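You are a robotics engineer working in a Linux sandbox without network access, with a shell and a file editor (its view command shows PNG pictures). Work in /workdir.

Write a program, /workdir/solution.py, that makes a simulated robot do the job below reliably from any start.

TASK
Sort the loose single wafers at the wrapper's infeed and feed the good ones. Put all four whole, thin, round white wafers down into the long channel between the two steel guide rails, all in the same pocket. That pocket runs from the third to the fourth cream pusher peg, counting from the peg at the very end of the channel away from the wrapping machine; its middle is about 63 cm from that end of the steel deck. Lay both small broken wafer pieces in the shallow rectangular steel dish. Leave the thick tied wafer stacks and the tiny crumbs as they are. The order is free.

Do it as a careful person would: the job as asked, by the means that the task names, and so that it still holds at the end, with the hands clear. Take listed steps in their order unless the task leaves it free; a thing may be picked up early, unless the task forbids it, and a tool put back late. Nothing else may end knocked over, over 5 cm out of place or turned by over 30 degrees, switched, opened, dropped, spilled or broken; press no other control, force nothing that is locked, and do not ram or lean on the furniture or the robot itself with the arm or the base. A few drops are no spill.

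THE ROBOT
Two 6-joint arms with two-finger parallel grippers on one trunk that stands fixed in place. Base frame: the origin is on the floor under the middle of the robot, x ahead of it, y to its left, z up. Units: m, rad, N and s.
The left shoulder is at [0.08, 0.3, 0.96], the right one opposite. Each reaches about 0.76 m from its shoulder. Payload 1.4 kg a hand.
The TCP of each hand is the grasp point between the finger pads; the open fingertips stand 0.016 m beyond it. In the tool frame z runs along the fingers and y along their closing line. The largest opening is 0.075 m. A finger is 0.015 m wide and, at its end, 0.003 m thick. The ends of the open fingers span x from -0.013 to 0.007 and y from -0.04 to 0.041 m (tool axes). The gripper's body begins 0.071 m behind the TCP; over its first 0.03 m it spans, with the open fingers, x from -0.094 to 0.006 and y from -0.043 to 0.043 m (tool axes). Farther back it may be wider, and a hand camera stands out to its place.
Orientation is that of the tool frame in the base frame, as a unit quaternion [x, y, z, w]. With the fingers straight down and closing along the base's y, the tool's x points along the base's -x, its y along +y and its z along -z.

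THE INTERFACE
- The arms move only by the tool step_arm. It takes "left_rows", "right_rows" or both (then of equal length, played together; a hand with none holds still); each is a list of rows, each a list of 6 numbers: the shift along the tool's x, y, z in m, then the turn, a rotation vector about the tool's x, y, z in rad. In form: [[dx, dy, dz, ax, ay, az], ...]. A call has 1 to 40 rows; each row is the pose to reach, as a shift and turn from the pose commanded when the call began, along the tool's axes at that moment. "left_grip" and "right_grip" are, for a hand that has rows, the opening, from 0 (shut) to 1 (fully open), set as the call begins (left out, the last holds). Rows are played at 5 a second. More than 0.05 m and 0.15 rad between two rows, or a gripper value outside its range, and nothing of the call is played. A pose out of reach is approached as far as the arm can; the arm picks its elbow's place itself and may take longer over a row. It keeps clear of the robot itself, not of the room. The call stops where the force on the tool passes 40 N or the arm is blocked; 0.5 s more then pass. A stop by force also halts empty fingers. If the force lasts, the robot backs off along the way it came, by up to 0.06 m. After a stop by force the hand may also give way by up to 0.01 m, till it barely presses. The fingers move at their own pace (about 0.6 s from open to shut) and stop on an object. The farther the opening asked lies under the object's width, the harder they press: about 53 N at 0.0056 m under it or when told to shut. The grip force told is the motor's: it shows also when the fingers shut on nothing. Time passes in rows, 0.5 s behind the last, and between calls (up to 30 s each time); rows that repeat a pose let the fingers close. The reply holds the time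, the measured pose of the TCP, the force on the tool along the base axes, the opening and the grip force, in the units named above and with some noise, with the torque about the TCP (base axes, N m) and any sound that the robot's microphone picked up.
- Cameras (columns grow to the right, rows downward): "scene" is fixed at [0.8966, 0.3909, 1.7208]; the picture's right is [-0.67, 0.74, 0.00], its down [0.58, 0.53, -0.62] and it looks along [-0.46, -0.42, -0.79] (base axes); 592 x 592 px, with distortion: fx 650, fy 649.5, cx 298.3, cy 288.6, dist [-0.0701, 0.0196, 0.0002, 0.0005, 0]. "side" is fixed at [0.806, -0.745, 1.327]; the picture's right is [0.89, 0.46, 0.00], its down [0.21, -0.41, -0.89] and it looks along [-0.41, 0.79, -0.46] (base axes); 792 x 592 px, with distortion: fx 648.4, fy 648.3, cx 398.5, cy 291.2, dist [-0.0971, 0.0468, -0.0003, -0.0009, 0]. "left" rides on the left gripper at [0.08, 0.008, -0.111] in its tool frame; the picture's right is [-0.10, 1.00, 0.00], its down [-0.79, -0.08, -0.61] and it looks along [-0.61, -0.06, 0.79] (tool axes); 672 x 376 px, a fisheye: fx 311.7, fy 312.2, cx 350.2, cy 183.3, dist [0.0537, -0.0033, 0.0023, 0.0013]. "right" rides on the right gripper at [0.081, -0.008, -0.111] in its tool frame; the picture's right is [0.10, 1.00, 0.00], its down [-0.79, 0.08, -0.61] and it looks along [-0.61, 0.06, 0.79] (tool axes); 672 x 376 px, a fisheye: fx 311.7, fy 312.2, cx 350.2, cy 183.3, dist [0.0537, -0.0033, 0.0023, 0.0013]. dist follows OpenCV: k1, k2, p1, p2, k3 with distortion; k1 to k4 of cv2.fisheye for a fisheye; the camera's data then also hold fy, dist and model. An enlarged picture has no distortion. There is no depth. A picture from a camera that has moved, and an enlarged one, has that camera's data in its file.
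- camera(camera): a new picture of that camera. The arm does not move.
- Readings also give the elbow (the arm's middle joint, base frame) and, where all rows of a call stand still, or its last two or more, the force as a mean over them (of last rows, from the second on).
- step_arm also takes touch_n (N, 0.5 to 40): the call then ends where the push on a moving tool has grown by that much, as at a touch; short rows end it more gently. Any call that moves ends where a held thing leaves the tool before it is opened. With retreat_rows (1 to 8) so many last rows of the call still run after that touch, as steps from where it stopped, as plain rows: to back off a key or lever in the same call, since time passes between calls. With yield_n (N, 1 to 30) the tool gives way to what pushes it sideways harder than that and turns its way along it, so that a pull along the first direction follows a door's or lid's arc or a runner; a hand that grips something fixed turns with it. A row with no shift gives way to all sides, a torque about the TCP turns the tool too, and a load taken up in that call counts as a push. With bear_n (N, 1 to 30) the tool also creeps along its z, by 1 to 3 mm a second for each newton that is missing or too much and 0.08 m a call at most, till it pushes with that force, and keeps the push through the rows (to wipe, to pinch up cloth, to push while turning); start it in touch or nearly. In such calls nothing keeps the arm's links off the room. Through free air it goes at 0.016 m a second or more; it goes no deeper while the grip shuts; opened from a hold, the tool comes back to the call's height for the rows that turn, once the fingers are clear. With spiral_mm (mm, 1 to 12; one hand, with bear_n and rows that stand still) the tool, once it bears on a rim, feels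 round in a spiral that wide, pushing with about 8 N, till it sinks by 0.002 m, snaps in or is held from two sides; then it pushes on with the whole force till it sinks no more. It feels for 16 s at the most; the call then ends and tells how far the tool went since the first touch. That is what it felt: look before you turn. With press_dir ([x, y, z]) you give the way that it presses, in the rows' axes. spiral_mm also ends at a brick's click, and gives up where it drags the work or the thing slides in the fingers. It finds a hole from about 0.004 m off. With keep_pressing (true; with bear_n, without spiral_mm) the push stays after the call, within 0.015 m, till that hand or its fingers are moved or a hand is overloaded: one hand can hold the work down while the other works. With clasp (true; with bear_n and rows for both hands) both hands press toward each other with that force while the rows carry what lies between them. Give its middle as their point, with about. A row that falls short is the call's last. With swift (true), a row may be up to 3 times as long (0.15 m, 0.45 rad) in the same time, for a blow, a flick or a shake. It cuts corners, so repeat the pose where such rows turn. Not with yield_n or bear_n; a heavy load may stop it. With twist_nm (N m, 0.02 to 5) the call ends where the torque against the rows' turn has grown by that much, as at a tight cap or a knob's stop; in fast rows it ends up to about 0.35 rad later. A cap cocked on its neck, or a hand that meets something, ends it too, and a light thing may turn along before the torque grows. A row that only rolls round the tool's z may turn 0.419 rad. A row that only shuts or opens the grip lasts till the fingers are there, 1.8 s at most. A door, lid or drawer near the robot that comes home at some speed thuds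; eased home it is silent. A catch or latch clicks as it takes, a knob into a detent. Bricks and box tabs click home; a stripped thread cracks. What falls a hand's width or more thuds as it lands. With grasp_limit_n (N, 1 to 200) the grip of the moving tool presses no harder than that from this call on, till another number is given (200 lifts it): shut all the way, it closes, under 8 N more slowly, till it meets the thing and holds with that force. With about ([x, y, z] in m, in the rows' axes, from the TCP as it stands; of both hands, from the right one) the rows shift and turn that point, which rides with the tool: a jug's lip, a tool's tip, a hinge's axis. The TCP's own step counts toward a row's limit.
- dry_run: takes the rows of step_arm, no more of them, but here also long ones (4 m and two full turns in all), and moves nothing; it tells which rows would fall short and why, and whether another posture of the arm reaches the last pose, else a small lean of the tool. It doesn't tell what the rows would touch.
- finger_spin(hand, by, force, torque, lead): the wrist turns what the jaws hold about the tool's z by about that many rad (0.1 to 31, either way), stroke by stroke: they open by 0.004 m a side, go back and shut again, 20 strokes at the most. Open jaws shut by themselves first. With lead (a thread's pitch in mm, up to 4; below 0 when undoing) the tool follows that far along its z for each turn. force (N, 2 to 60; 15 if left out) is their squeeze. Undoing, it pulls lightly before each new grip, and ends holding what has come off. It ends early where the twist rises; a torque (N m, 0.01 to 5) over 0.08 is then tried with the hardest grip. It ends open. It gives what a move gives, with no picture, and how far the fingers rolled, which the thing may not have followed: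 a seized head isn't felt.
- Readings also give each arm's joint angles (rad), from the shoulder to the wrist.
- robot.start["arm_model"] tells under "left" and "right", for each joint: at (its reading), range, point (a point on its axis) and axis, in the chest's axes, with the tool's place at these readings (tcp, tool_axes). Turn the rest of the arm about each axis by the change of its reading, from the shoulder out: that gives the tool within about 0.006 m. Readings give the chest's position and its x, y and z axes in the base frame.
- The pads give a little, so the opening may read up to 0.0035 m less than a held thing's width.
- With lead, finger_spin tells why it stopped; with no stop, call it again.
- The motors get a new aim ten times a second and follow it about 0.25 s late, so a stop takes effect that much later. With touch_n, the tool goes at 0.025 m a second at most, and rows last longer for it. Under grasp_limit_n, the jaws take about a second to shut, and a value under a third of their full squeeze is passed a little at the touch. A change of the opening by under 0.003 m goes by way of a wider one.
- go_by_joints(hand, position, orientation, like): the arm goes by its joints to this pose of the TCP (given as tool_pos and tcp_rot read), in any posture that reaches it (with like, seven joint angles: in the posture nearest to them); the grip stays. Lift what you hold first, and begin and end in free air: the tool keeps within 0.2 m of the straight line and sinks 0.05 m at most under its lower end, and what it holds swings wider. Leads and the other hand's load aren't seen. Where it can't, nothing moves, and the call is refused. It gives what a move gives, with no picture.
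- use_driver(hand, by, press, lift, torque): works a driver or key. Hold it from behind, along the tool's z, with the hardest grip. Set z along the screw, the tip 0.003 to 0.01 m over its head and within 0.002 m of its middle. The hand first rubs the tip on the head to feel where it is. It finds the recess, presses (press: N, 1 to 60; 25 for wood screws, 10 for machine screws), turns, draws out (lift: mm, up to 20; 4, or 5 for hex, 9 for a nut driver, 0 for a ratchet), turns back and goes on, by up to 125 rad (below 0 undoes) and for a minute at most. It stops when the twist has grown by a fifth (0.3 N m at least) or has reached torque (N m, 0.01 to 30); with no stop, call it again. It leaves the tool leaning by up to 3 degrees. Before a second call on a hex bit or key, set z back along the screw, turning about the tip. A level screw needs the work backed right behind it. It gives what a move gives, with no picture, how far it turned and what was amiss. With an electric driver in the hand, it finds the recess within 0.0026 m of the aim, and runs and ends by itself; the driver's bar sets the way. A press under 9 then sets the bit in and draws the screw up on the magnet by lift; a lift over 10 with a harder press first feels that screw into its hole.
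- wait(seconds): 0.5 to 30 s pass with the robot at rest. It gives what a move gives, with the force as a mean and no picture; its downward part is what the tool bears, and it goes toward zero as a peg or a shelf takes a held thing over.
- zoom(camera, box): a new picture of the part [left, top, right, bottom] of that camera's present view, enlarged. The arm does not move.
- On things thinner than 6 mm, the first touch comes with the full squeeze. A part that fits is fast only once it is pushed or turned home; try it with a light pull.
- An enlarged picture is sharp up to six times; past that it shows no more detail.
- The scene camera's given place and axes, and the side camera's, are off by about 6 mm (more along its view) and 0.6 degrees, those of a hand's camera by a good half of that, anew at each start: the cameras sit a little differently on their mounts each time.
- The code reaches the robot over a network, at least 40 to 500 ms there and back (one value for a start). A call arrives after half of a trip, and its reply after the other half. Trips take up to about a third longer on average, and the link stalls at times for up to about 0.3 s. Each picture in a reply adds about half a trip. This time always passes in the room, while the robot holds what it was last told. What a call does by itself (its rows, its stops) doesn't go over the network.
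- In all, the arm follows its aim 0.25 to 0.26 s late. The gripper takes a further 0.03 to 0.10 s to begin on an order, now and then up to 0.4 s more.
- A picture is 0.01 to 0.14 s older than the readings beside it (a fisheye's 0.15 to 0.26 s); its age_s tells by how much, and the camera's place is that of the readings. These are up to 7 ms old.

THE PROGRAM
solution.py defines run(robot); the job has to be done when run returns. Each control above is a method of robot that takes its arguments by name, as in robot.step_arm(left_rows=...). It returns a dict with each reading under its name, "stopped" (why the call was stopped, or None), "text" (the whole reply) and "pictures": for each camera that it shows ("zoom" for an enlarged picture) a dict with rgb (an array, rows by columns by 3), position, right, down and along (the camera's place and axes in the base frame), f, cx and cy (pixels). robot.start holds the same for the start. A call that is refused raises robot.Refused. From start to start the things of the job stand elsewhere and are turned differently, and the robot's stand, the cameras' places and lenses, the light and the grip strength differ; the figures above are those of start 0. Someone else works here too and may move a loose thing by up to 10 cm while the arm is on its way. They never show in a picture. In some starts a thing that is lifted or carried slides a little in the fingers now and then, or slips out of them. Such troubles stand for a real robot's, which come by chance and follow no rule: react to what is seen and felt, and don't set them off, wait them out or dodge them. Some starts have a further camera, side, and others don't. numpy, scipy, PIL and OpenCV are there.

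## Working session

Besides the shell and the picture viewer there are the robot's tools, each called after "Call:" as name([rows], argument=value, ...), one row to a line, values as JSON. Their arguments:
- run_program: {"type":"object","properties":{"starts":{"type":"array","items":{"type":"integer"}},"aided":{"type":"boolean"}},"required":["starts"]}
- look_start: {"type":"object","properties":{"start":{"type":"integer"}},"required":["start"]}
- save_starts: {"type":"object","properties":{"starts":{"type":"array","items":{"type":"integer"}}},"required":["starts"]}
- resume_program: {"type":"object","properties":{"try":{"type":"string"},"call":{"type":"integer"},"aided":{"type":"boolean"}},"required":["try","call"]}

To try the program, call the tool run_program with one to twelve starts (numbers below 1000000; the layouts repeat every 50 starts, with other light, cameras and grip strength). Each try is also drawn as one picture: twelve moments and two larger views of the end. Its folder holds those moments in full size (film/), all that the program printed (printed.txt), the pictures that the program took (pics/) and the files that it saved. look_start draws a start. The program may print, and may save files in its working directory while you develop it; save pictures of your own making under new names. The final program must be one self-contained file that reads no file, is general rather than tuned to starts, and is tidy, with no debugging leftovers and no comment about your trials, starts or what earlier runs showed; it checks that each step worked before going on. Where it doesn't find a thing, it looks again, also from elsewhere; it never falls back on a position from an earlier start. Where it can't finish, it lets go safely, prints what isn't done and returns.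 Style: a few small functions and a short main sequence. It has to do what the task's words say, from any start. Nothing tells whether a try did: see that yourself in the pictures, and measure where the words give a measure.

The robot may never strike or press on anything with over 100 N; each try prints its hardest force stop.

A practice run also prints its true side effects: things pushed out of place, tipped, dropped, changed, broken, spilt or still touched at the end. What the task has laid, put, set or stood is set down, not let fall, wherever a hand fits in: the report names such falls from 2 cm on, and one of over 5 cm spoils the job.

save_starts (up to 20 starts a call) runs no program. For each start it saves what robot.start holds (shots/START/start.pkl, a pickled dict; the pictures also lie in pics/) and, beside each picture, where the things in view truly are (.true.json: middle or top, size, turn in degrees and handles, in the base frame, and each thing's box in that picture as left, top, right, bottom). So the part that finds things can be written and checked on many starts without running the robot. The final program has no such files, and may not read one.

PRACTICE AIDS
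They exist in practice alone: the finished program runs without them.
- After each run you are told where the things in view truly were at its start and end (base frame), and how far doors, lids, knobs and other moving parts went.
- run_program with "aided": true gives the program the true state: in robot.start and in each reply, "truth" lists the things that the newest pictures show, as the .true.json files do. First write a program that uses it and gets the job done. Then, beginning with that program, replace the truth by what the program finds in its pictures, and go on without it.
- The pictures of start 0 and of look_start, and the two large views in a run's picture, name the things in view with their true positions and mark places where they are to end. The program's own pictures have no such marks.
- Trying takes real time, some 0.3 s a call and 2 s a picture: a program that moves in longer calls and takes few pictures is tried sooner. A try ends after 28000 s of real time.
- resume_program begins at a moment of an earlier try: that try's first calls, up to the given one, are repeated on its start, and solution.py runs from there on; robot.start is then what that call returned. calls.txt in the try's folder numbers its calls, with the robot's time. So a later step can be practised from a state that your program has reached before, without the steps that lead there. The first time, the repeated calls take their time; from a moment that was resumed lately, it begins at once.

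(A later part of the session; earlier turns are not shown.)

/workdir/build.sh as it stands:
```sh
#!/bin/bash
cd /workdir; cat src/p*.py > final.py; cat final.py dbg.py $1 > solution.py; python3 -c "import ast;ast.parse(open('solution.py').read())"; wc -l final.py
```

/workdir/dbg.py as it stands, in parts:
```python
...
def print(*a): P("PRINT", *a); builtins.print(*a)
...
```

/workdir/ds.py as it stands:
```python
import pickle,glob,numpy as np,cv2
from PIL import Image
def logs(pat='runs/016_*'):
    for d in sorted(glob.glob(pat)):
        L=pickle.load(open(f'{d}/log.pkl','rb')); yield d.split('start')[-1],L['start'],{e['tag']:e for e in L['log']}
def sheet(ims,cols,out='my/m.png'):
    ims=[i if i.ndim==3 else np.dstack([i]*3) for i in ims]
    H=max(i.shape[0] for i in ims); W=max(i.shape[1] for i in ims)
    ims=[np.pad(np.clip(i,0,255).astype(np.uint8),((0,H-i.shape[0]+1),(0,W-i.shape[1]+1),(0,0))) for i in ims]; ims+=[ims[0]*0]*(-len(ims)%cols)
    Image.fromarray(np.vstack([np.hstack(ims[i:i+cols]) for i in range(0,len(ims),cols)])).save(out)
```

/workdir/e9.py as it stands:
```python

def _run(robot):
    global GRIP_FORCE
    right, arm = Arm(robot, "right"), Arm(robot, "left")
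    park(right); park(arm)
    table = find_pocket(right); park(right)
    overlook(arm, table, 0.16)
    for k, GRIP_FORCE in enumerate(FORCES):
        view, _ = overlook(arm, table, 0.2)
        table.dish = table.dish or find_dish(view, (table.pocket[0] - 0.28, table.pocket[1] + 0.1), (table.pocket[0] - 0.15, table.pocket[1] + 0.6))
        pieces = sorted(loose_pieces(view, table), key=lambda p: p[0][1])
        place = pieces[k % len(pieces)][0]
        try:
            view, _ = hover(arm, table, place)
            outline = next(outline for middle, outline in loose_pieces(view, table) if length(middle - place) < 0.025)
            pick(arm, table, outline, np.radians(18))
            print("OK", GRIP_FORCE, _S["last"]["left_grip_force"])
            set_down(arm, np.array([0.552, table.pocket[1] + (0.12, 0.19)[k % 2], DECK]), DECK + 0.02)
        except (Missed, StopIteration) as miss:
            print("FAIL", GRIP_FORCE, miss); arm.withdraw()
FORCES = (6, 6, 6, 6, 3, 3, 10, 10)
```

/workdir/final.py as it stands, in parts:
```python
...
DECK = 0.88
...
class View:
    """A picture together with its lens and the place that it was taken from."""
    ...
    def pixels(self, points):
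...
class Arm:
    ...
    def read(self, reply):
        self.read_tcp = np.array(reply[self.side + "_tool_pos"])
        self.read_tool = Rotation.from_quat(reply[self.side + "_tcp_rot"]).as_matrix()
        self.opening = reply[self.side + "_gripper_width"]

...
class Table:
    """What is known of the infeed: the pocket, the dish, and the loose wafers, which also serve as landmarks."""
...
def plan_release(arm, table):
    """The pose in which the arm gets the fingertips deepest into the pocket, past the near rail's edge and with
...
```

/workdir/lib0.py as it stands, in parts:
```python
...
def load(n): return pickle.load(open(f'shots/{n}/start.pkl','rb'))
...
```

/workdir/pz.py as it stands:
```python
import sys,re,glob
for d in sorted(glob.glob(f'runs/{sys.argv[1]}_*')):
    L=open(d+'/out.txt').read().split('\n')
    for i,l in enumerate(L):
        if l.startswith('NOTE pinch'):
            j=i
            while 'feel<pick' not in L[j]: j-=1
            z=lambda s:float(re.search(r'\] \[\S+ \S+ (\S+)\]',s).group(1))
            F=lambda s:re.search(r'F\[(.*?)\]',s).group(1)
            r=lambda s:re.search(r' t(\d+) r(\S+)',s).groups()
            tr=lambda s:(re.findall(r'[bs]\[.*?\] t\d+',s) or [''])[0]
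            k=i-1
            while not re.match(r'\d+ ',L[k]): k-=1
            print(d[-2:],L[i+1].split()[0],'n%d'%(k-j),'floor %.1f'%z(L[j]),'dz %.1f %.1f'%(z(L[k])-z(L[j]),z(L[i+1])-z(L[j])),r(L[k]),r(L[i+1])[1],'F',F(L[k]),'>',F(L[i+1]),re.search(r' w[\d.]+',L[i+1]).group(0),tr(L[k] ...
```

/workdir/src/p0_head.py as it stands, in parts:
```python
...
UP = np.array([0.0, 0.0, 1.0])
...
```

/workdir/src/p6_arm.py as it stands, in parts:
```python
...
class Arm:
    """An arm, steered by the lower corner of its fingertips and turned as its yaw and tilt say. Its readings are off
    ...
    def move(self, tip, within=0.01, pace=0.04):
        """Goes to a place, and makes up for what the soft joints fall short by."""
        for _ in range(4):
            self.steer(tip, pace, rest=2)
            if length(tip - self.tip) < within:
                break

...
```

Call:
run_program(starts=[6], aided=true)

```text
start 6: the program ran to its end; ended at 395 s after 226 calls; force stops 0; side effects: none; picture: runs/024_start6/film.png
truly, at the start (base frame, m): broken wafer middle [0.544, 0.039, 0.882], turned 79.0 degrees; wafer dish top [0.56, 0.305, 0.883], turned -88.0 degrees; broken wafer middle [0.546, 0.108, 0.882], turned 106.0 degrees; single sago wafer middle [0.555, -0.04, 0.882], turned 90.0 degrees; tail feed pocket top [0.75, -0.073, 0.88], turned 90.0 degrees; single sago wafer middle [0.555, -0.13, 0.882], turned 90.0 degrees; single sago wafer middle [0.555, -0.22, 0.882], turned 90.0 degrees; single sago wafer middle [0.555, -0.31, 0.882], turned 90.0 degrees; steel wafer dish middle [0.56, 0.305, 0.892], turned -88.0 degrees; medium tied wafer stack middle [0.55, 0.6, 0.917], turned 90.0 degrees; fanned tied wafer stack middle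 [0.75, 0.304, 0.916], turned 90.0 degrees; chain pusher middle [0.75, -0.395, 0.882], slid to -0.0 (shut -0.104, open 0.004); chain pusher middle [0.75, -0.18, 0.882], slid to -0.0 (shut -0.104, open 0.004); chain pusher middle [0.75, 0.465, 0.882], slid to -0.0 (shut -0.104, open 0.004); long tied wafer stack middle [0.75, 0.517, 0.916], turned 90.0 degrees; sliding guide rail middle [0.823, 0.287, 0.903], slid to 0.0 (shut 0.0, open 0.03)
truly, at the end (base frame, m): broken wafer middle [0.61, 0.111, 0.882], turned -36.0 degrees; wafer dish top [0.56, 0.305, 0.883], turned -88.0 degrees; broken wafer middle [0.567, 0.111, 0.882], turned 52.0 degrees; single sago wafer middle [0.555, -0.04, 0.882], turned 90.0 degrees; tail feed pocket top [0.75, -0.073, 0.88], turned 90.0 degrees; single sago wafer middle [0.555, -0.13, 0.882], turned 90.0 degrees; single sago wafer middle [0.555, -0.22, 0.882], turned 90.0 degrees; single sago wafer middle [0.555, -0.31, 0.882], turned 90.0 degrees; steel wafer dish middle [0.56, 0.305, 0.892], turned -88.0 degrees; chain pusher middle [0.75, 0.035, 0.882], slid to -0.0 (shut -0.104, open 0.004); chain pusher middle [0.75, 0.25, 0.882], slid to -0.0 (shut -0.104, open 0.004); fanned tied wafer stack middle [0.75, 0.304, 0.916], turned 90.0 degrees; chain pusher middle [0.75, -0.395, 0.882], slid to -0.0 (shut -0.104, open 0.004); chain pusher middle [0.75, -0.18, 0.882], slid to -0.0 (shut -0.104, open 0.004)
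truly, parts that move: chain pusher slides from -104 (shut) to 4 (open) mm: -0 at the start, -0 to -0 on the way, -0 at the end; sliding guide rail slides from 0 (shut) to 30 (open) mm: 0 at the start, 0 to 0 on the way, 0 at the end
FAIL 6 it left the fingers
OK 6 5.0
FAIL 6 the fingers did not get it
FAIL 6 the fingers did not get it
FAIL 3 the fingers did not get it
Traceback (most recent call last):
  File "solution.py", line 852, in run
    try: _run(p)
         ~~~~^^^
  File "solution.py", line 867, in _run
    place = pieces[k % len(pieces)][0]
                   ~~^~~~~~~~~~~~~
ZeroDivisionError: integer modulo by zero
```

```bash
cd /workdir; python3 pz.py 024; grep -A4 "NOTE pinch" runs/024_start6/out.txt | cut -c1-220 | head -14; python3 tpp.py 024_start6
```

```text
t6 47 n23 floor 880.6 dz 0.1 -0.2 ('34', '-0.7') -1.4 F 5 -6 5 > -1 1 1  w28.3 b[-1.0 6.0 1.3] t0 b[-1.9 5.5 1.6] t0
t6 80 n15 floor 884.4 dz -0.2 -0.6 ('29', '-0.1') 0.1 F 6 -2 4 > -1 0 2  w31.8 b[0.0 -0.6 -2.2] t0 b[-2.0 0.1 -1.8] t0
t6 137 n31 floor 880.8 dz 0.2 -1.3 ('42', '-0.2') -0.5 F 3 -3 5 > 0 1 2  w0.0 b[5.8 7.9 1.0] t0 b[28.0 14.5 2.5] t0
t6 182 n27 floor 883.7 dz -0.1 3.6 ('22', '0.0') -0.1 F 6 -3 4 > 7 -3 2  w9.0 b[3.2 8.4 -1.6] t0 b[18.5 5.3 -5.3] t0
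t6 220 n20 floor 880.0 dz 0.2 -0.5 ('40', '0.3') -0.1 F 4 -2 5 > 4 -2 4  w0.0 b[-3.4 0.7 1.8] t0 
NOTE pinch b[-1.0 6.0 1.3] t0 tip [545.0 33.0 880.7] w51.4
47 l grip<hold by[0 0 0] [546.9 31.5 880.4] y18 t34 r-1.4 w28.3 F[-1 1 1] b[-1.9 5.5 1.6] t0  
48 l move<pick by[0 0 20] [545.6 32.2 881.8] y18 t34 r-0.7 w17.7 F[6 -5 1] b[12.4 8.8 0.2] t0 STOP stopped in row 3 (left hand): the held thing left the tool; the commanded pose is now the measured one 
PRINT FAIL 6 it left the fingers
49 l grip<withdraw by[0 0 0] [544.9 31.3 881.4] y18 t34 r-0.7 w31.1 F[0 0 0] b[28.1 13.7 0.6] t0  
--
NOTE pinch b[0.0 -0.6 -2.2] t0 tip [546.0 108.6 884.2] w52.1
80 l grip<hold by[0 0 0] [545.0 109.9 883.8] y41 t29 r0.1 w31.8 F[-1 0 2] b[-2.0 0.1 -1.8] t0  
81 l move<pick by[0 0 20] [546.2 108.7 898.7] y41 t29 r0.1 w31.8 F[-5 3 -1] b[-3.2 -0.7 -1.7] t0  
NOTE lift b[-3.2 -0.7 -1.7] t0 tip [546.2 108.7 898.7] w31.8
PRINT OK 6 5.0
--
NOTE pinch b[5.8 7.9 1.0] t0 tip [567.2 37.1 881.0] w51.4
137 l grip<hold by[0 0 0] [569.0 36.5 879.5] y22 t42 r-0.5 w0.0 F[0 1 2] b[28.0 14.5 2.5] t0  Traceback (most recent call last):
  File "/workdir/tpp.py", line 23, in <module>
    sheet(ims,6)
    ~~~~~^^^^^^^
  File "/workdir/ds.py", line 8, in sheet
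    H=max(i.shape[0] for i in ims); W=max(i.shape[1] for i in ims)
ValueError: max() iterable argument is empty
```

View /workdir/my/m.png

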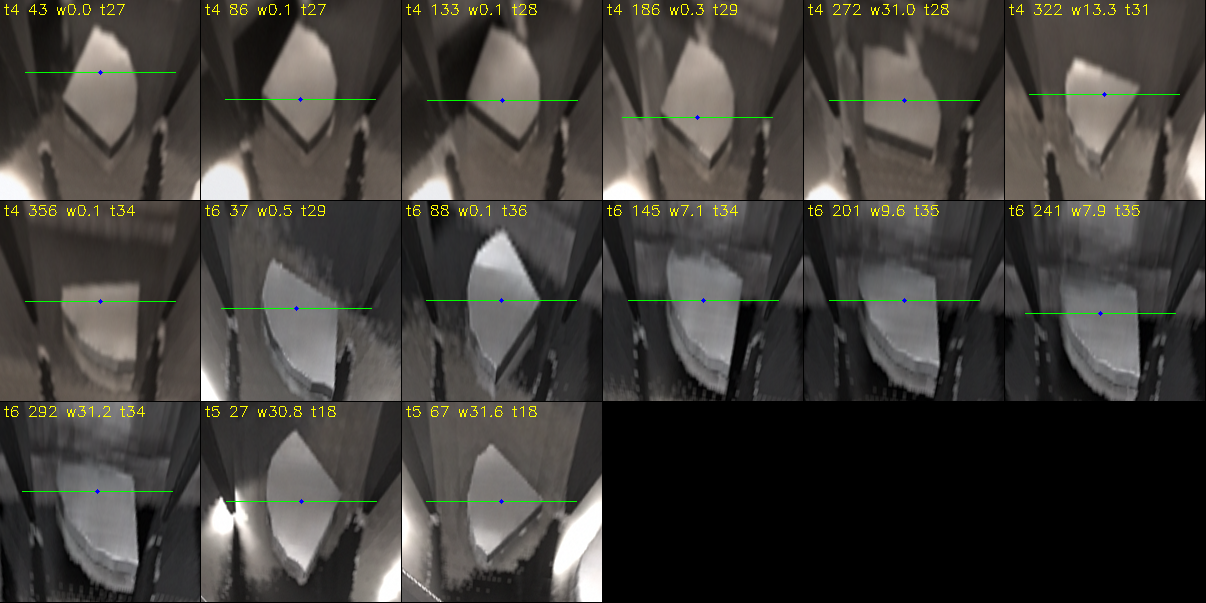

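```bash
cd /workdir; cat > e10.py <<'E'

def _run(robot):
    arm = Arm(robot, "right")
    v = View(robot.start["pictures"]["side"])
    for yaw in (40, 15, -45):
        arm.yaw, arm.tilt = np.radians(yaw), 0.0
        arm.move(np.array([0.44, -0.36, 1.06]))
        u = v.pixels(arm.tip + 0.015 * UP)
        robot.zoom(camera="side", box=[float(u[0] - 60), float(u[1] - 45), float(u[0] + 60), float(u[1] + 45)])
        _LOG[-1].update(p=arm.read_tcp, R=arm.read_tool)
E
./build.sh e10.py
```

```text
780 final.py
```

Call:
run_program(starts=[0], aided=true)

```text
start 0: the program ran to its end; ended at 9 s after 6 calls; force stops 0; side effects: none; picture: runs/025_start0/film.png
truly, at the start (base frame, m): broken wafer middle [0.553, 0.063, 0.882], turned 90.0 degrees; wafer dish top [0.555, 0.299, 0.883], turned 90.0 degrees; broken wafer middle [0.567, 0.147, 0.882], turned -131.0 degrees; single sago wafer middle [0.555, -0.021, 0.882], turned 90.0 degrees; tail feed pocket top [0.75, -0.073, 0.88], turned 90.0 degrees; single sago wafer middle [0.555, -0.111, 0.882], turned 90.0 degrees; single sago wafer middle [0.555, -0.201, 0.882], turned 90.0 degrees; single sago wafer middle [0.557, -0.31, 0.882], turned 130.0 degrees; steel wafer dish middle [0.555, 0.299, 0.892], turned 90.0 degrees; medium tied wafer stack middle [0.55, 0.6, 0.917], turned 90.0 degrees; fanned tied wafer stack middle [0.75, 0.304, 0.916], turned 90.0 degrees; chain pusher middle [0.75, 0.25, 0.882], slid to -0.0 (shut -0.104, open 0.004); chain carrier middle [0.746, -0.277, 0.794], slid to 0.0 (shut -0.363, open 1.749); chain pusher middle [0.75, -0.395, 0.882], slid to -0.0 (shut -0.104, open 0.004); chain carrier middle [0.746, 0.25, 0.794], slid to 0.0 (shut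 -0.89, open 1.223); chain carrier middle [0.745, 0.368, 0.794], slid to 0.0 (shut -1.008, open 1.104)
truly, at the end (base frame, m): broken wafer middle [0.553, 0.063, 0.882], turned 90.0 degrees; wafer dish top [0.555, 0.299, 0.883], turned 90.0 degrees; broken wafer middle [0.567, 0.147, 0.882], turned -131.0 degrees; single sago wafer middle [0.555, -0.021, 0.882], turned 90.0 degrees; tail feed pocket top [0.75, -0.073, 0.88], turned 90.0 degrees; single sago wafer middle [0.555, -0.111, 0.882], turned 90.0 degrees; single sago wafer middle [0.555, -0.201, 0.882], turned 90.0 degrees; single sago wafer middle [0.557, -0.31, 0.882], turned 130.0 degrees; steel wafer dish middle [0.555, 0.299, 0.892], turned 90.0 degrees; medium tied wafer stack middle [0.55, 0.6, 0.917], turned 90.0 degrees; fanned tied wafer stack middle [0.75, 0.304, 0.916], turned 90.0 degrees; chain pusher middle [0.75, 0.25, 0.882], slid to -0.0 (shut -0.104, open 0.004); chain carrier middle [0.746, 0.25, 0.794], slid to 0.0 (shut -0.89, open 1.223); chain carrier middle [0.745, 0.368, 0.794], slid to 0.0 (shut -1.008, open 1.104); chain pusher middle [0.75, -0.395, 0.882], slid to -0.0 (shut -0.104, open 0.004); chain carrier middle [0.746, 0.153, 0.794], slid to 0.0 (shut -0.793, open 1.32)
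truly, parts that move: chain pusher slides from -104 (shut) to 4 (open) mm: -0 at the start, -0 to -0 on the way, -0 at the end; chain carrier slides from -363 (shut) to 1749 (open) mm: 0 at the start, 0 to 0 on the way, 0 at the end; chain carrier slides from -890 (shut) to 1223 (open) mm: 0 at the start, 0 to 0 on the way, 0 at the end; chain carrier slides from -1008 (shut) to 1104 (open) mm: 0 at the start, 0 to 0 on the way, 0 at the end; chain carrier slides from -793 (shut) to 1320 (open) mm: 0 at the start, 0 to 0 on the way, 0 at the end
```

```bash
cd /workdir; python3 - <<'E'
from ds import *
L=pickle.load(open('runs/025_start0/log.pkl','rb'))['log']
print([(e['pic']['rgb'].shape,e['pic']['f']) for e in L])
sheet([255*(e['pic']['rgb']/255.)**0.5 for e in L],2)
E
```

```text
[((588, 792, 3), 4182.6), ((588, 792, 3), 4186.6), ((588, 792, 3), 4186.6)]
```

View /workdir/my/m.png

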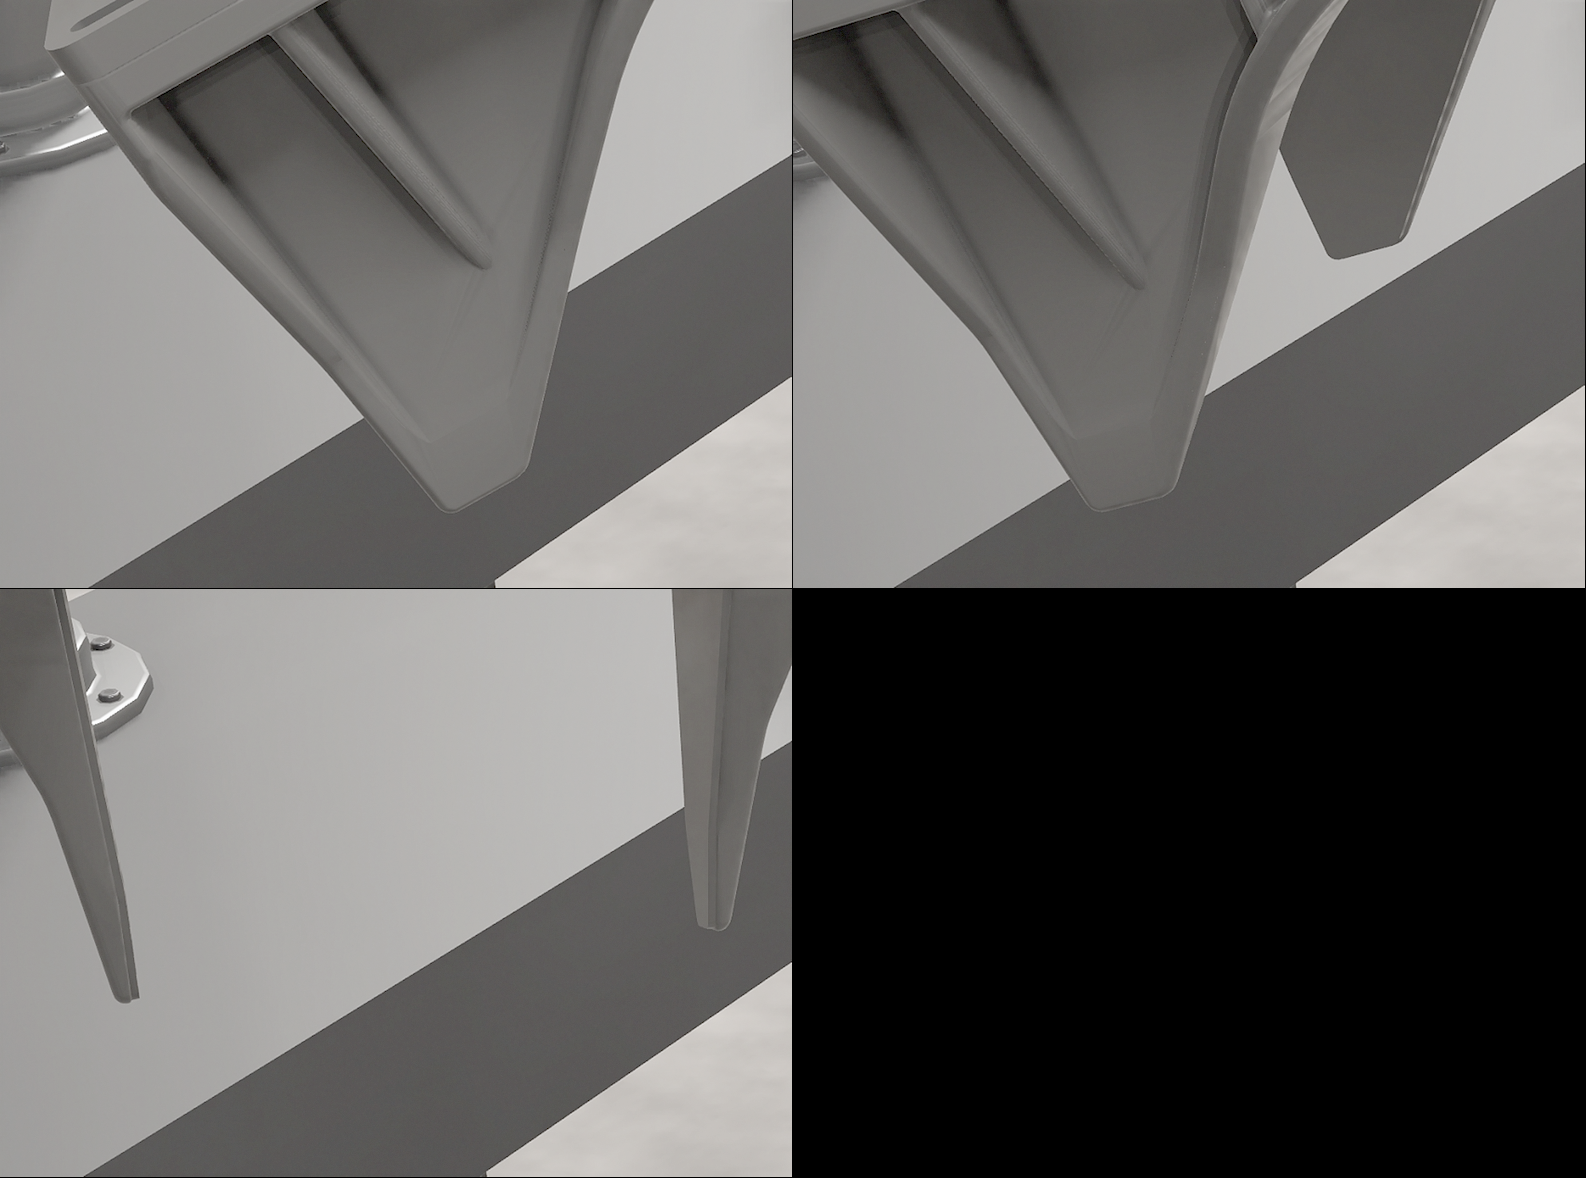

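```bash
cd /workdir; for d in runs/020_*; do echo $d $(ls $d/pics | grep -c side); done; cat > e11.py <<'E'

_note = note
def note(tag):
    _note(tag)
    if tag == "pinch":
        a = _S["arm"]
        for cam, h in (("side", 33),):
            v = View(_S["robot"].start["pictures"][cam]); u = v.pixels(a.tip)
            _S["robot"].zoom(camera=cam, box=[float(x) for x in (u[0] - 1.34 * h, u[1] - h, u[0] + 1.34 * h, u[1] + h)]); _LOG[-1]["tag"] += tag
E
sed -i 's/^FORCES.*/FORCES = (25, 25, 25, 25)/' e9.py; cat e9.py e11.py > e12.py; ./build.sh e12.py
```

```text
runs/020_start24 2
runs/020_start4 2
runs/020_start5 2
runs/020_start6 2
runs/020_start7 2
runs/020_start8 2
780 final.py
```

Call:
run_program(starts=[6], aided=true)

```text
start 6: the program ran to its end; ended at 322 s after 192 calls; force stops 0; side effects: none; picture: runs/026_start6/film.png
truly, at the start (base frame, m): broken wafer middle [0.544, 0.039, 0.882], turned 79.0 degrees; wafer dish top [0.56, 0.305, 0.883], turned -88.0 degrees; broken wafer middle [0.546, 0.108, 0.882], turned 106.0 degrees; single sago wafer middle [0.555, -0.04, 0.882], turned 90.0 degrees; tail feed pocket top [0.75, -0.073, 0.88], turned 90.0 degrees; single sago wafer middle [0.555, -0.13, 0.882], turned 90.0 degrees; single sago wafer middle [0.555, -0.22, 0.882], turned 90.0 degrees; single sago wafer middle [0.555, -0.31, 0.882], turned 90.0 degrees; steel wafer dish middle [0.56, 0.305, 0.892], turned -88.0 degrees; medium tied wafer stack middle [0.55, 0.6, 0.917], turned 90.0 degrees; fanned tied wafer stack middle [0.75, 0.304, 0.916], turned 90.0 degrees; chain pusher middle [0.75, -0.395, 0.882], slid to -0.0 (shut -0.104, open 0.004); chain pusher middle [0.75, -0.18, 0.882], slid to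 -0.0 (shut -0.104, open 0.004); chain pusher middle [0.75, 0.465, 0.882], slid to -0.0 (shut -0.104, open 0.004); long tied wafer stack middle [0.75, 0.517, 0.916], turned 90.0 degrees; sliding guide rail middle [0.823, 0.287, 0.903], slid to 0.0 (shut 0.0, open 0.03)
truly, at the end (base frame, m): broken wafer middle [0.609, 0.014, 0.882], turned 23.0 degrees; wafer dish top [0.56, 0.305, 0.883], turned -88.0 degrees; broken wafer middle [0.598, 0.083, 0.882], turned -52.0 degrees; single sago wafer middle [0.555, -0.04, 0.882], turned 90.0 degrees; tail feed pocket top [0.75, -0.073, 0.88], turned 90.0 degrees; single sago wafer middle [0.555, -0.13, 0.882], turned 90.0 degrees; single sago wafer middle [0.555, -0.22, 0.882], turned 90.0 degrees; single sago wafer middle [0.555, -0.31, 0.882], turned 90.0 degrees; chain pusher middle [0.75, 0.035, 0.882], slid to -0.0 (shut -0.104, open 0.004); steel wafer dish middle [0.56, 0.305, 0.892], turned -88.0 degrees; fanned tied wafer stack middle [0.75, 0.304, 0.916], turned 90.0 degrees; sliding guide rail middle [0.823, 0.287, 0.903], slid to 0.0 (shut 0.0, open 0.03); chain pusher middle [0.75, -0.18, 0.882], slid to -0.0 (shut -0.104, open 0.004); chain pusher middle [0.75, -0.395, 0.882], slid to -0.0 (shut -0.104, open 0.004); chain pusher middle [0.75, 0.465, 0.882], slid to -0.0 (shut -0.104, open 0.004)
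truly, parts that move: chain pusher slides from -104 (shut) to 4 (open) mm: -0 at the start, -0 to -0 on the way, -0 at the end; sliding guide rail slides from 0 (shut) to 30 (open) mm: 0 at the start, 0 to 0 on the way, 0 at the end
FAIL 25 the fingers did not get it
FAIL 25 the fingers did not get it
FAIL 25 the fingers did not get it
FAIL 25 the fingers did not get it
```

```bash
cd /workdir; python3 pz.py 026; python3 - <<'E'
from ds import *
L=pickle.load(open('runs/026_start6/log.pkl','rb'))['log']
sheet([cv2.resize(255*(e['pic']['rgb']/255.)**0.6,None,fx=.8,fy=.8)[60:400,100:540] for e in L if 'pinch' in e['tag']],2)
E
```

```text
t6 40 n14 floor 882.0 dz -0.8 -2.2 ('35', '-0.4') -1.1 F 4 -4 4 > -2 1 2  w0.0 b[2.9 9.2 0.8] t0 b[48.4 3.3 2.2] t0
t6 86 n27 floor 884.5 dz 0.4 2.5 ('28', '-0.6') -1.0 F 6 -3 4 > 0 -1 3  w0.0 b[3.6 5.1 -2.9] t0 b[21.4 7.2 -5.0] t0
t6 139 n34 floor 881.0 dz -0.2 -0.5 ('37', '0.1') 0.1 F 6 -2 5 > 1 0 2  w0.0 b[10.5 6.7 1.2] t0 b[24.2 -8.0 1.5] t0
t6 188 n30 floor 882.8 dz 0.3 -1.5 ('33', '-0.7') -0.6 F 5 -4 6 > -5 3 2  w0.1 b[6.6 9.8 -1.1] t0 b[39.8 -16.2 0.7] t180
```

View /workdir/my/m.png

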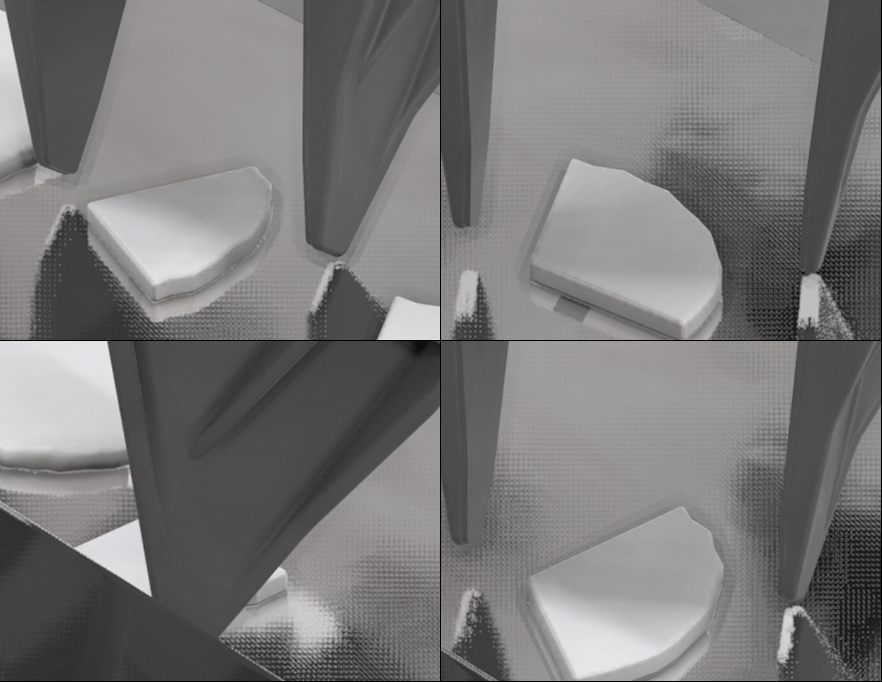

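```bash
cd /workdir
cat > trel.py <<'E'
exec(open('final.py').read())
class R: start={s+k:v for s in('left','right') for k,v in(('_tool_pos',[.4,0,.9]),('_tcp_rot',[0,1,0,0]),('_gripper_width',.075))}
for x in (.65,.75):
  for y in (-.123,-.073,-.023,.027):
    t=Table(.4); t.pocket=np.array([x,y,DECK]); o=[]
    for s in ('right','left'):
        tip,yaw,tilt=plan_release(Arm(R,s),t); o.append('%s z%.0f yaw%.0f t%.0f'%(s,1e3*(tip[2]-DECK),np.degrees(yaw),np.degrees(tilt)))
    print(x,y,o)
E
python3 trel.py; grep -E '^(11[89]|12[0-9]) ' runs/023_start5/out.txt | cut -c1-230; cat kin.py | head -40
```

```text
0.65 -0.123 ['right z20 yaw0 t55', 'left z29 yaw-6 t63']
0.65 -0.073 ['right z20 yaw0 t55', 'left z21 yaw0 t56']
0.65 -0.023 ['right z20 yaw0 t55', 'left z20 yaw0 t55']
0.65 0.027 ['right z20 yaw0 t55', 'left z20 yaw0 t55']
0.75 -0.123 ['right z22 yaw0 t57', 'left z1000 yaw0 t0']
0.75 -0.073 ['right z26 yaw0 t61', 'left z1000 yaw0 t0']
0.75 -0.023 ['right z32 yaw12 t64', 'left z49 yaw-15 t70']
0.75 0.027 ['right z49 yaw18 t70', 'left z32 yaw-9 t64']
118 r move<lay_wafer by[-3 1 14] [578.9 -19.9 956.9] y15 t70 r-0.0 w72.0 F[4 2 0] s[11.1 -4.1 -9.9] t30  
119 r move<lay_wafer by[162 0 -2] [736.4 -19.4 967.0] y15 t71 r-0.0 w72.0 F[-13 -5 -2] s[9.6 0.4 -11.0] t30  
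120 r move<lay_wafer by[5 -1 -12] [742.8 -19.9 960.2] y15 t71 r0.1 w72.0 F[-3 -1 0] s[8.2 -0.1 -10.2] t30  
121 r move<lay_wafer by[-2 0 -5] [741.5 -20.0 955.6] y15 t70 r-0.3 w72.0 F[-9 -4 -1] s[8.5 0.0 -10.6] t29  
122 r move<lay_wafer by[0 0 -26] [740.8 -20.1 937.8] y15 t70 r-0.1 w72.0 F[8 5 6] s[8.2 0.1 -9.8] t30  
123 r move<lay_wafer by[0 0 -8] [740.2 -20.3 938.2] y15 t70 r-0.1 w72.0 F[-4 -1 6] s[8.8 0.3 -8.2] t30  
124 r move<lay_wafer by[1 0 -8] [740.1 -20.4 937.9] y15 t70 r0.0 w72.0 F[-8 -3 6] s[8.9 -0.6 -7.9] t30  
125 r move<lay_wafer by[1 0 -8] [742.0 -20.0 939.3] y15 t71 r0.1 w72.0 F[-11 -4 7] s[9.0 -0.0 -7.3] t31  
126 r move<lay_wafer by[-1 0 -2] [742.2 -19.5 938.4] y15 t71 r0.1 w72.0 F[-11 -5 7] s[8.8 -0.5 -8.4] t30  
127 r feel<lay_wafer by[0 0 0] [742.1 -19.4 938.5] y15 t71 r0.1 w72.0 F[-12 -5 6] s[8.9 -0.6 -8.5] t30  
128 r grip<withdraw by[0 0 0] [741.2 -19.1 940.9] y15 t71 r-0.0 w74.9 F[-2 -1 0] s[5.8 3.1 -58.9] t0  ['right hand out of reach, approached as far as the arm can: row 1 (row ']
129 r move<withdraw by[0 0 14] [743.6 -19.3 945.7] y15 t73 r0.4 w74.9 F[3 1 8]   
import numpy as np
from scipy.spatial.transform import Rotation as Ro
from scipy.optimize import least_squares
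def fk(m,q,chest=(0,0,0.96)):
    R=np.eye(3); t=np.zeros(3)
    for a,p,d in zip(m['axis'],m['point'],np.asarray(q)-m['at']):
        a=np.array(a,float)
        if not a.any(): continue
        r=Ro.from_rotvec(a/np.linalg.norm(a)*d).as_matrix(); p=np.array(p)
        t=t+R@(p-r@p); R=R@r
    return R@m['tcp']+t+chest, R@np.array(m['tool_axes']).T
DOWN=np.diag([-1.,1,-1])
def rot(yaw,tilt,roll=0):
    return Ro.from_euler('ZYX',[yaw,-tilt,roll]).as_matrix()@DOWN
def ik(m,p,R,q0=None):
    idx=[0,1,3,4,5,6]; lo=np.array(m['range'])[idx,0]; hi=np.array(m['range'])[idx,1]
    q0=np.array(m['at'] if q0 is None else q0)
    def full(x):
        q=np.zeros(7); q[idx]=x; return q
    def f(x):
        pp,RR=fk(m,full(x)); return np.r_[pp-p,0.2*Ro.from_matrix(RR@R.T).as_rotvec()]
    r=least_squares(f,np.clip(q0[idx],lo+1e-3,hi-1e-3),bounds=(lo,hi)); return full(r.x),np.linalg.norm(r.fun)
```

```bash
cd /workdir; for s in 020_start24 020_start8 020_start7 023_start5; do echo $s; head -1 runs/$s/out.txt | sed 's/.*tail feed pocket/pocket/' | cut -c1-60; grep -E "POCKET|LOOK r|NOTE (lift|down) s|CHANNEL" runs/$s/out.txt | sed -E 's/mount\[[^]]*\]//; s/LOOK r [a-z_<]*//; s/\([0-9.]*s\)//' | cut -c1-150 | head -9; done
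```

```text
020_start24
pocket', [0.65, -0.023, 0.88], 90.0)]
  4  err[-0.0 -0.0 -3.0] [ 3.5  5.7 -1.3]  seen [453.2 9.3] [437.7 -276.1] [442.7 -169.9] [448.0 -80.2] 
  8  err[-0.0 -0.0 -7.0] [ 4.5  5.6 -1.7]  seen [448.7 12.0] [432.7 -274.1] [437.9 -167.9] [443.2 -78.1] 
 12  err[-0.0 -0.0 -5.9] [ 2.7  5.6 -1. ]  seen [450.3 -84.9] [442.5 -280.8] [446.2 -174.6] [455.1 4.0] 
 16  err[-0.0 -0.0 -5.5] [ 4.9  5.1 -2. ]  seen [427.3 -268.8] [445.4 18.3] [433.4 -162.9] [439.3 -72.8] 
POCKET [661.5 -41.0 880.0] wafers [430.5 -265.5] [439.7 20.0] [433.3 -160.0] [436.4 -70.3] err [0.0 -0.0 -7.5] [ 4.5  5.2 -3.5]
CHANNEL felt 643.6 seen 661.5
152  err[-2.3 0.6 -12.2] [ 3.6  5.8 -2.8]  seen [433.8 -158.8] [436.4 -69.3] 
166  err[-7.1 7.1 -12.2] [ 2.7  5.8 -2.5]  seen [430.2 -261.8] [433.1 -156.2] [439.8 21.7] 
NOTE lift s[13.0 -14.4 1.9] t1 tip [429.0 -156.6 890.1] w71.9
020_start8
pocket', [0.65, -0.023, 0.88], 90.0)]
  4  err[0.0 -0.0 0.4] [ 1.6  1.6 -0.6]  seen [450.2 -0.7] [458.4 -193.5] [453.8 -283.7] [463.2 -103.8] 
POCKET [658.9 -30.1 880.0] wafers [441.9 5.1] [457.7 -187.5] [456.7 -277.9] [458.8 -97.3] err [0.0 -0.0 1.5] [ 0.7  1.7 -2.8]
CHANNEL felt 648.5 seen 658.9
147  err[2.5 -2.2 -1.5] [ 0.8  1.9 -3.1]  seen [456.6 -278.1] [457.5 -187.6] [458.6 -97.0] [442.0 5.6] 
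NOTE lift s[3.6 -0.6 -0.4] t1 tip [454.4 -96.4 900.4] w72.0
NOTE down s[6.0 -50.0 21.0] t31 tip [650.8 -69.0 905.0] w72.0
208  err[5.3 -5.3 -2.7] [ 0.9  2.  -3.2]  seen [457.6 -187.6] [441.5 5.8] 
NOTE lift s[0.4 0.7 -1.2] t1 tip [436.6 5.3 903.2] w72.6
NOTE down s[3.0 -50.0 24.0] t29 s[0.0 -50.0 2.0] t0 tip [648.9 -69.8 908.9] w72.6
020_start7
pocket', [0.65, -0.073, 0.88], 90.0)]
  4  err[0.0 -0.0 3.5] [ 0.2 -0.5 -0.1]  seen [457.7 -25.2] [465.5 -310.4] [452.1 -115.6] [437.5 -208.5] 
POCKET [656.6 -77.0 880.0] wafers [465.2 -34.0] [459.2 -318.1] [455.3 -123.5] [436.3 -215.1] err [0.0 -0.0 2.4] [ 1.4 -0.5  2.6]
CHANNEL felt 652.3 seen 656.6
100  err[-1.4 -1.2 2.8] [1.6 0.1 2.4]  seen [459.2 -318.7] [436.2 -215.2] [455.4 -123.2] [465.5 -33.3] 
NOTE lift s[6.2 4.2 -0.4] t1 tip [448.8 -125.2 893.4] w72.1
NOTE down s[7.0 -42.0 21.0] t30 tip [653.9 -115.8 897.4] w72.1
155  err[-0.5 -3.3 1.8] [1.5 0.3 2.5]  seen [465.1 -33.1] [436.2 -215.5] 
NOTE lift s[3.6 6.5 -0.4] t1 tip [460.4 -37.5 893.4] w72.2
NOTE down s[6.0 -43.0 24.0] t30 s[4.0 -43.0 2.0] t0 tip [655.3 -117.1 901.3] w72.2
023_start5
pocket', [0.75, 0.027, 0.88], 90.0)]
  4  err[-0.0 0.0 0.1] [ 0.8  3.2 -0.3]  seen [531.4 -22.6] [537.9 -202.5] [528.8 67.3] [534.6 -112.4] 
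POCKET [762.0 19.8 880.0] wafers [538.1 -29.0] [536.3 -208.5] [539.6 60.6] [537.3 -118.6] err [0.0 0.0 -0.2] [1.6 3.4 2.2]
CHANNEL felt 748.0 seen 762.0
 93  err[1.5 -6.8 -4.6] [1.9 3.5 2.1]  seen [536.2 -208.7] [537.1 -118.4] [538.1 -28.5] [539.5 61.3] 
NOTE lift s[6.8 2.9 -2.6] t1 tip [533.2 -33.9 899.6] w72.0
NOTE down s[1.0 -47.0 50.0] t30 tip [742.1 -19.4 938.5] w72.0
134  err[4.7 -3.9 -7.5] [1.8 4.  1.6]  seen [535.6 38.2] [527.5 -122.9] 
139  err[0.5 -2.2 -4.5] [1.5 3.5 2.2]  seen [537.9 -207.3] [526.2 -8.8] [526.2 -127.1] 
159  err[3.3 -6.2 -4.0] [2.  3.5 2.4]  seen [536.5 -207.7] [563.3 -124.1] [525.6 -8.9] 
```

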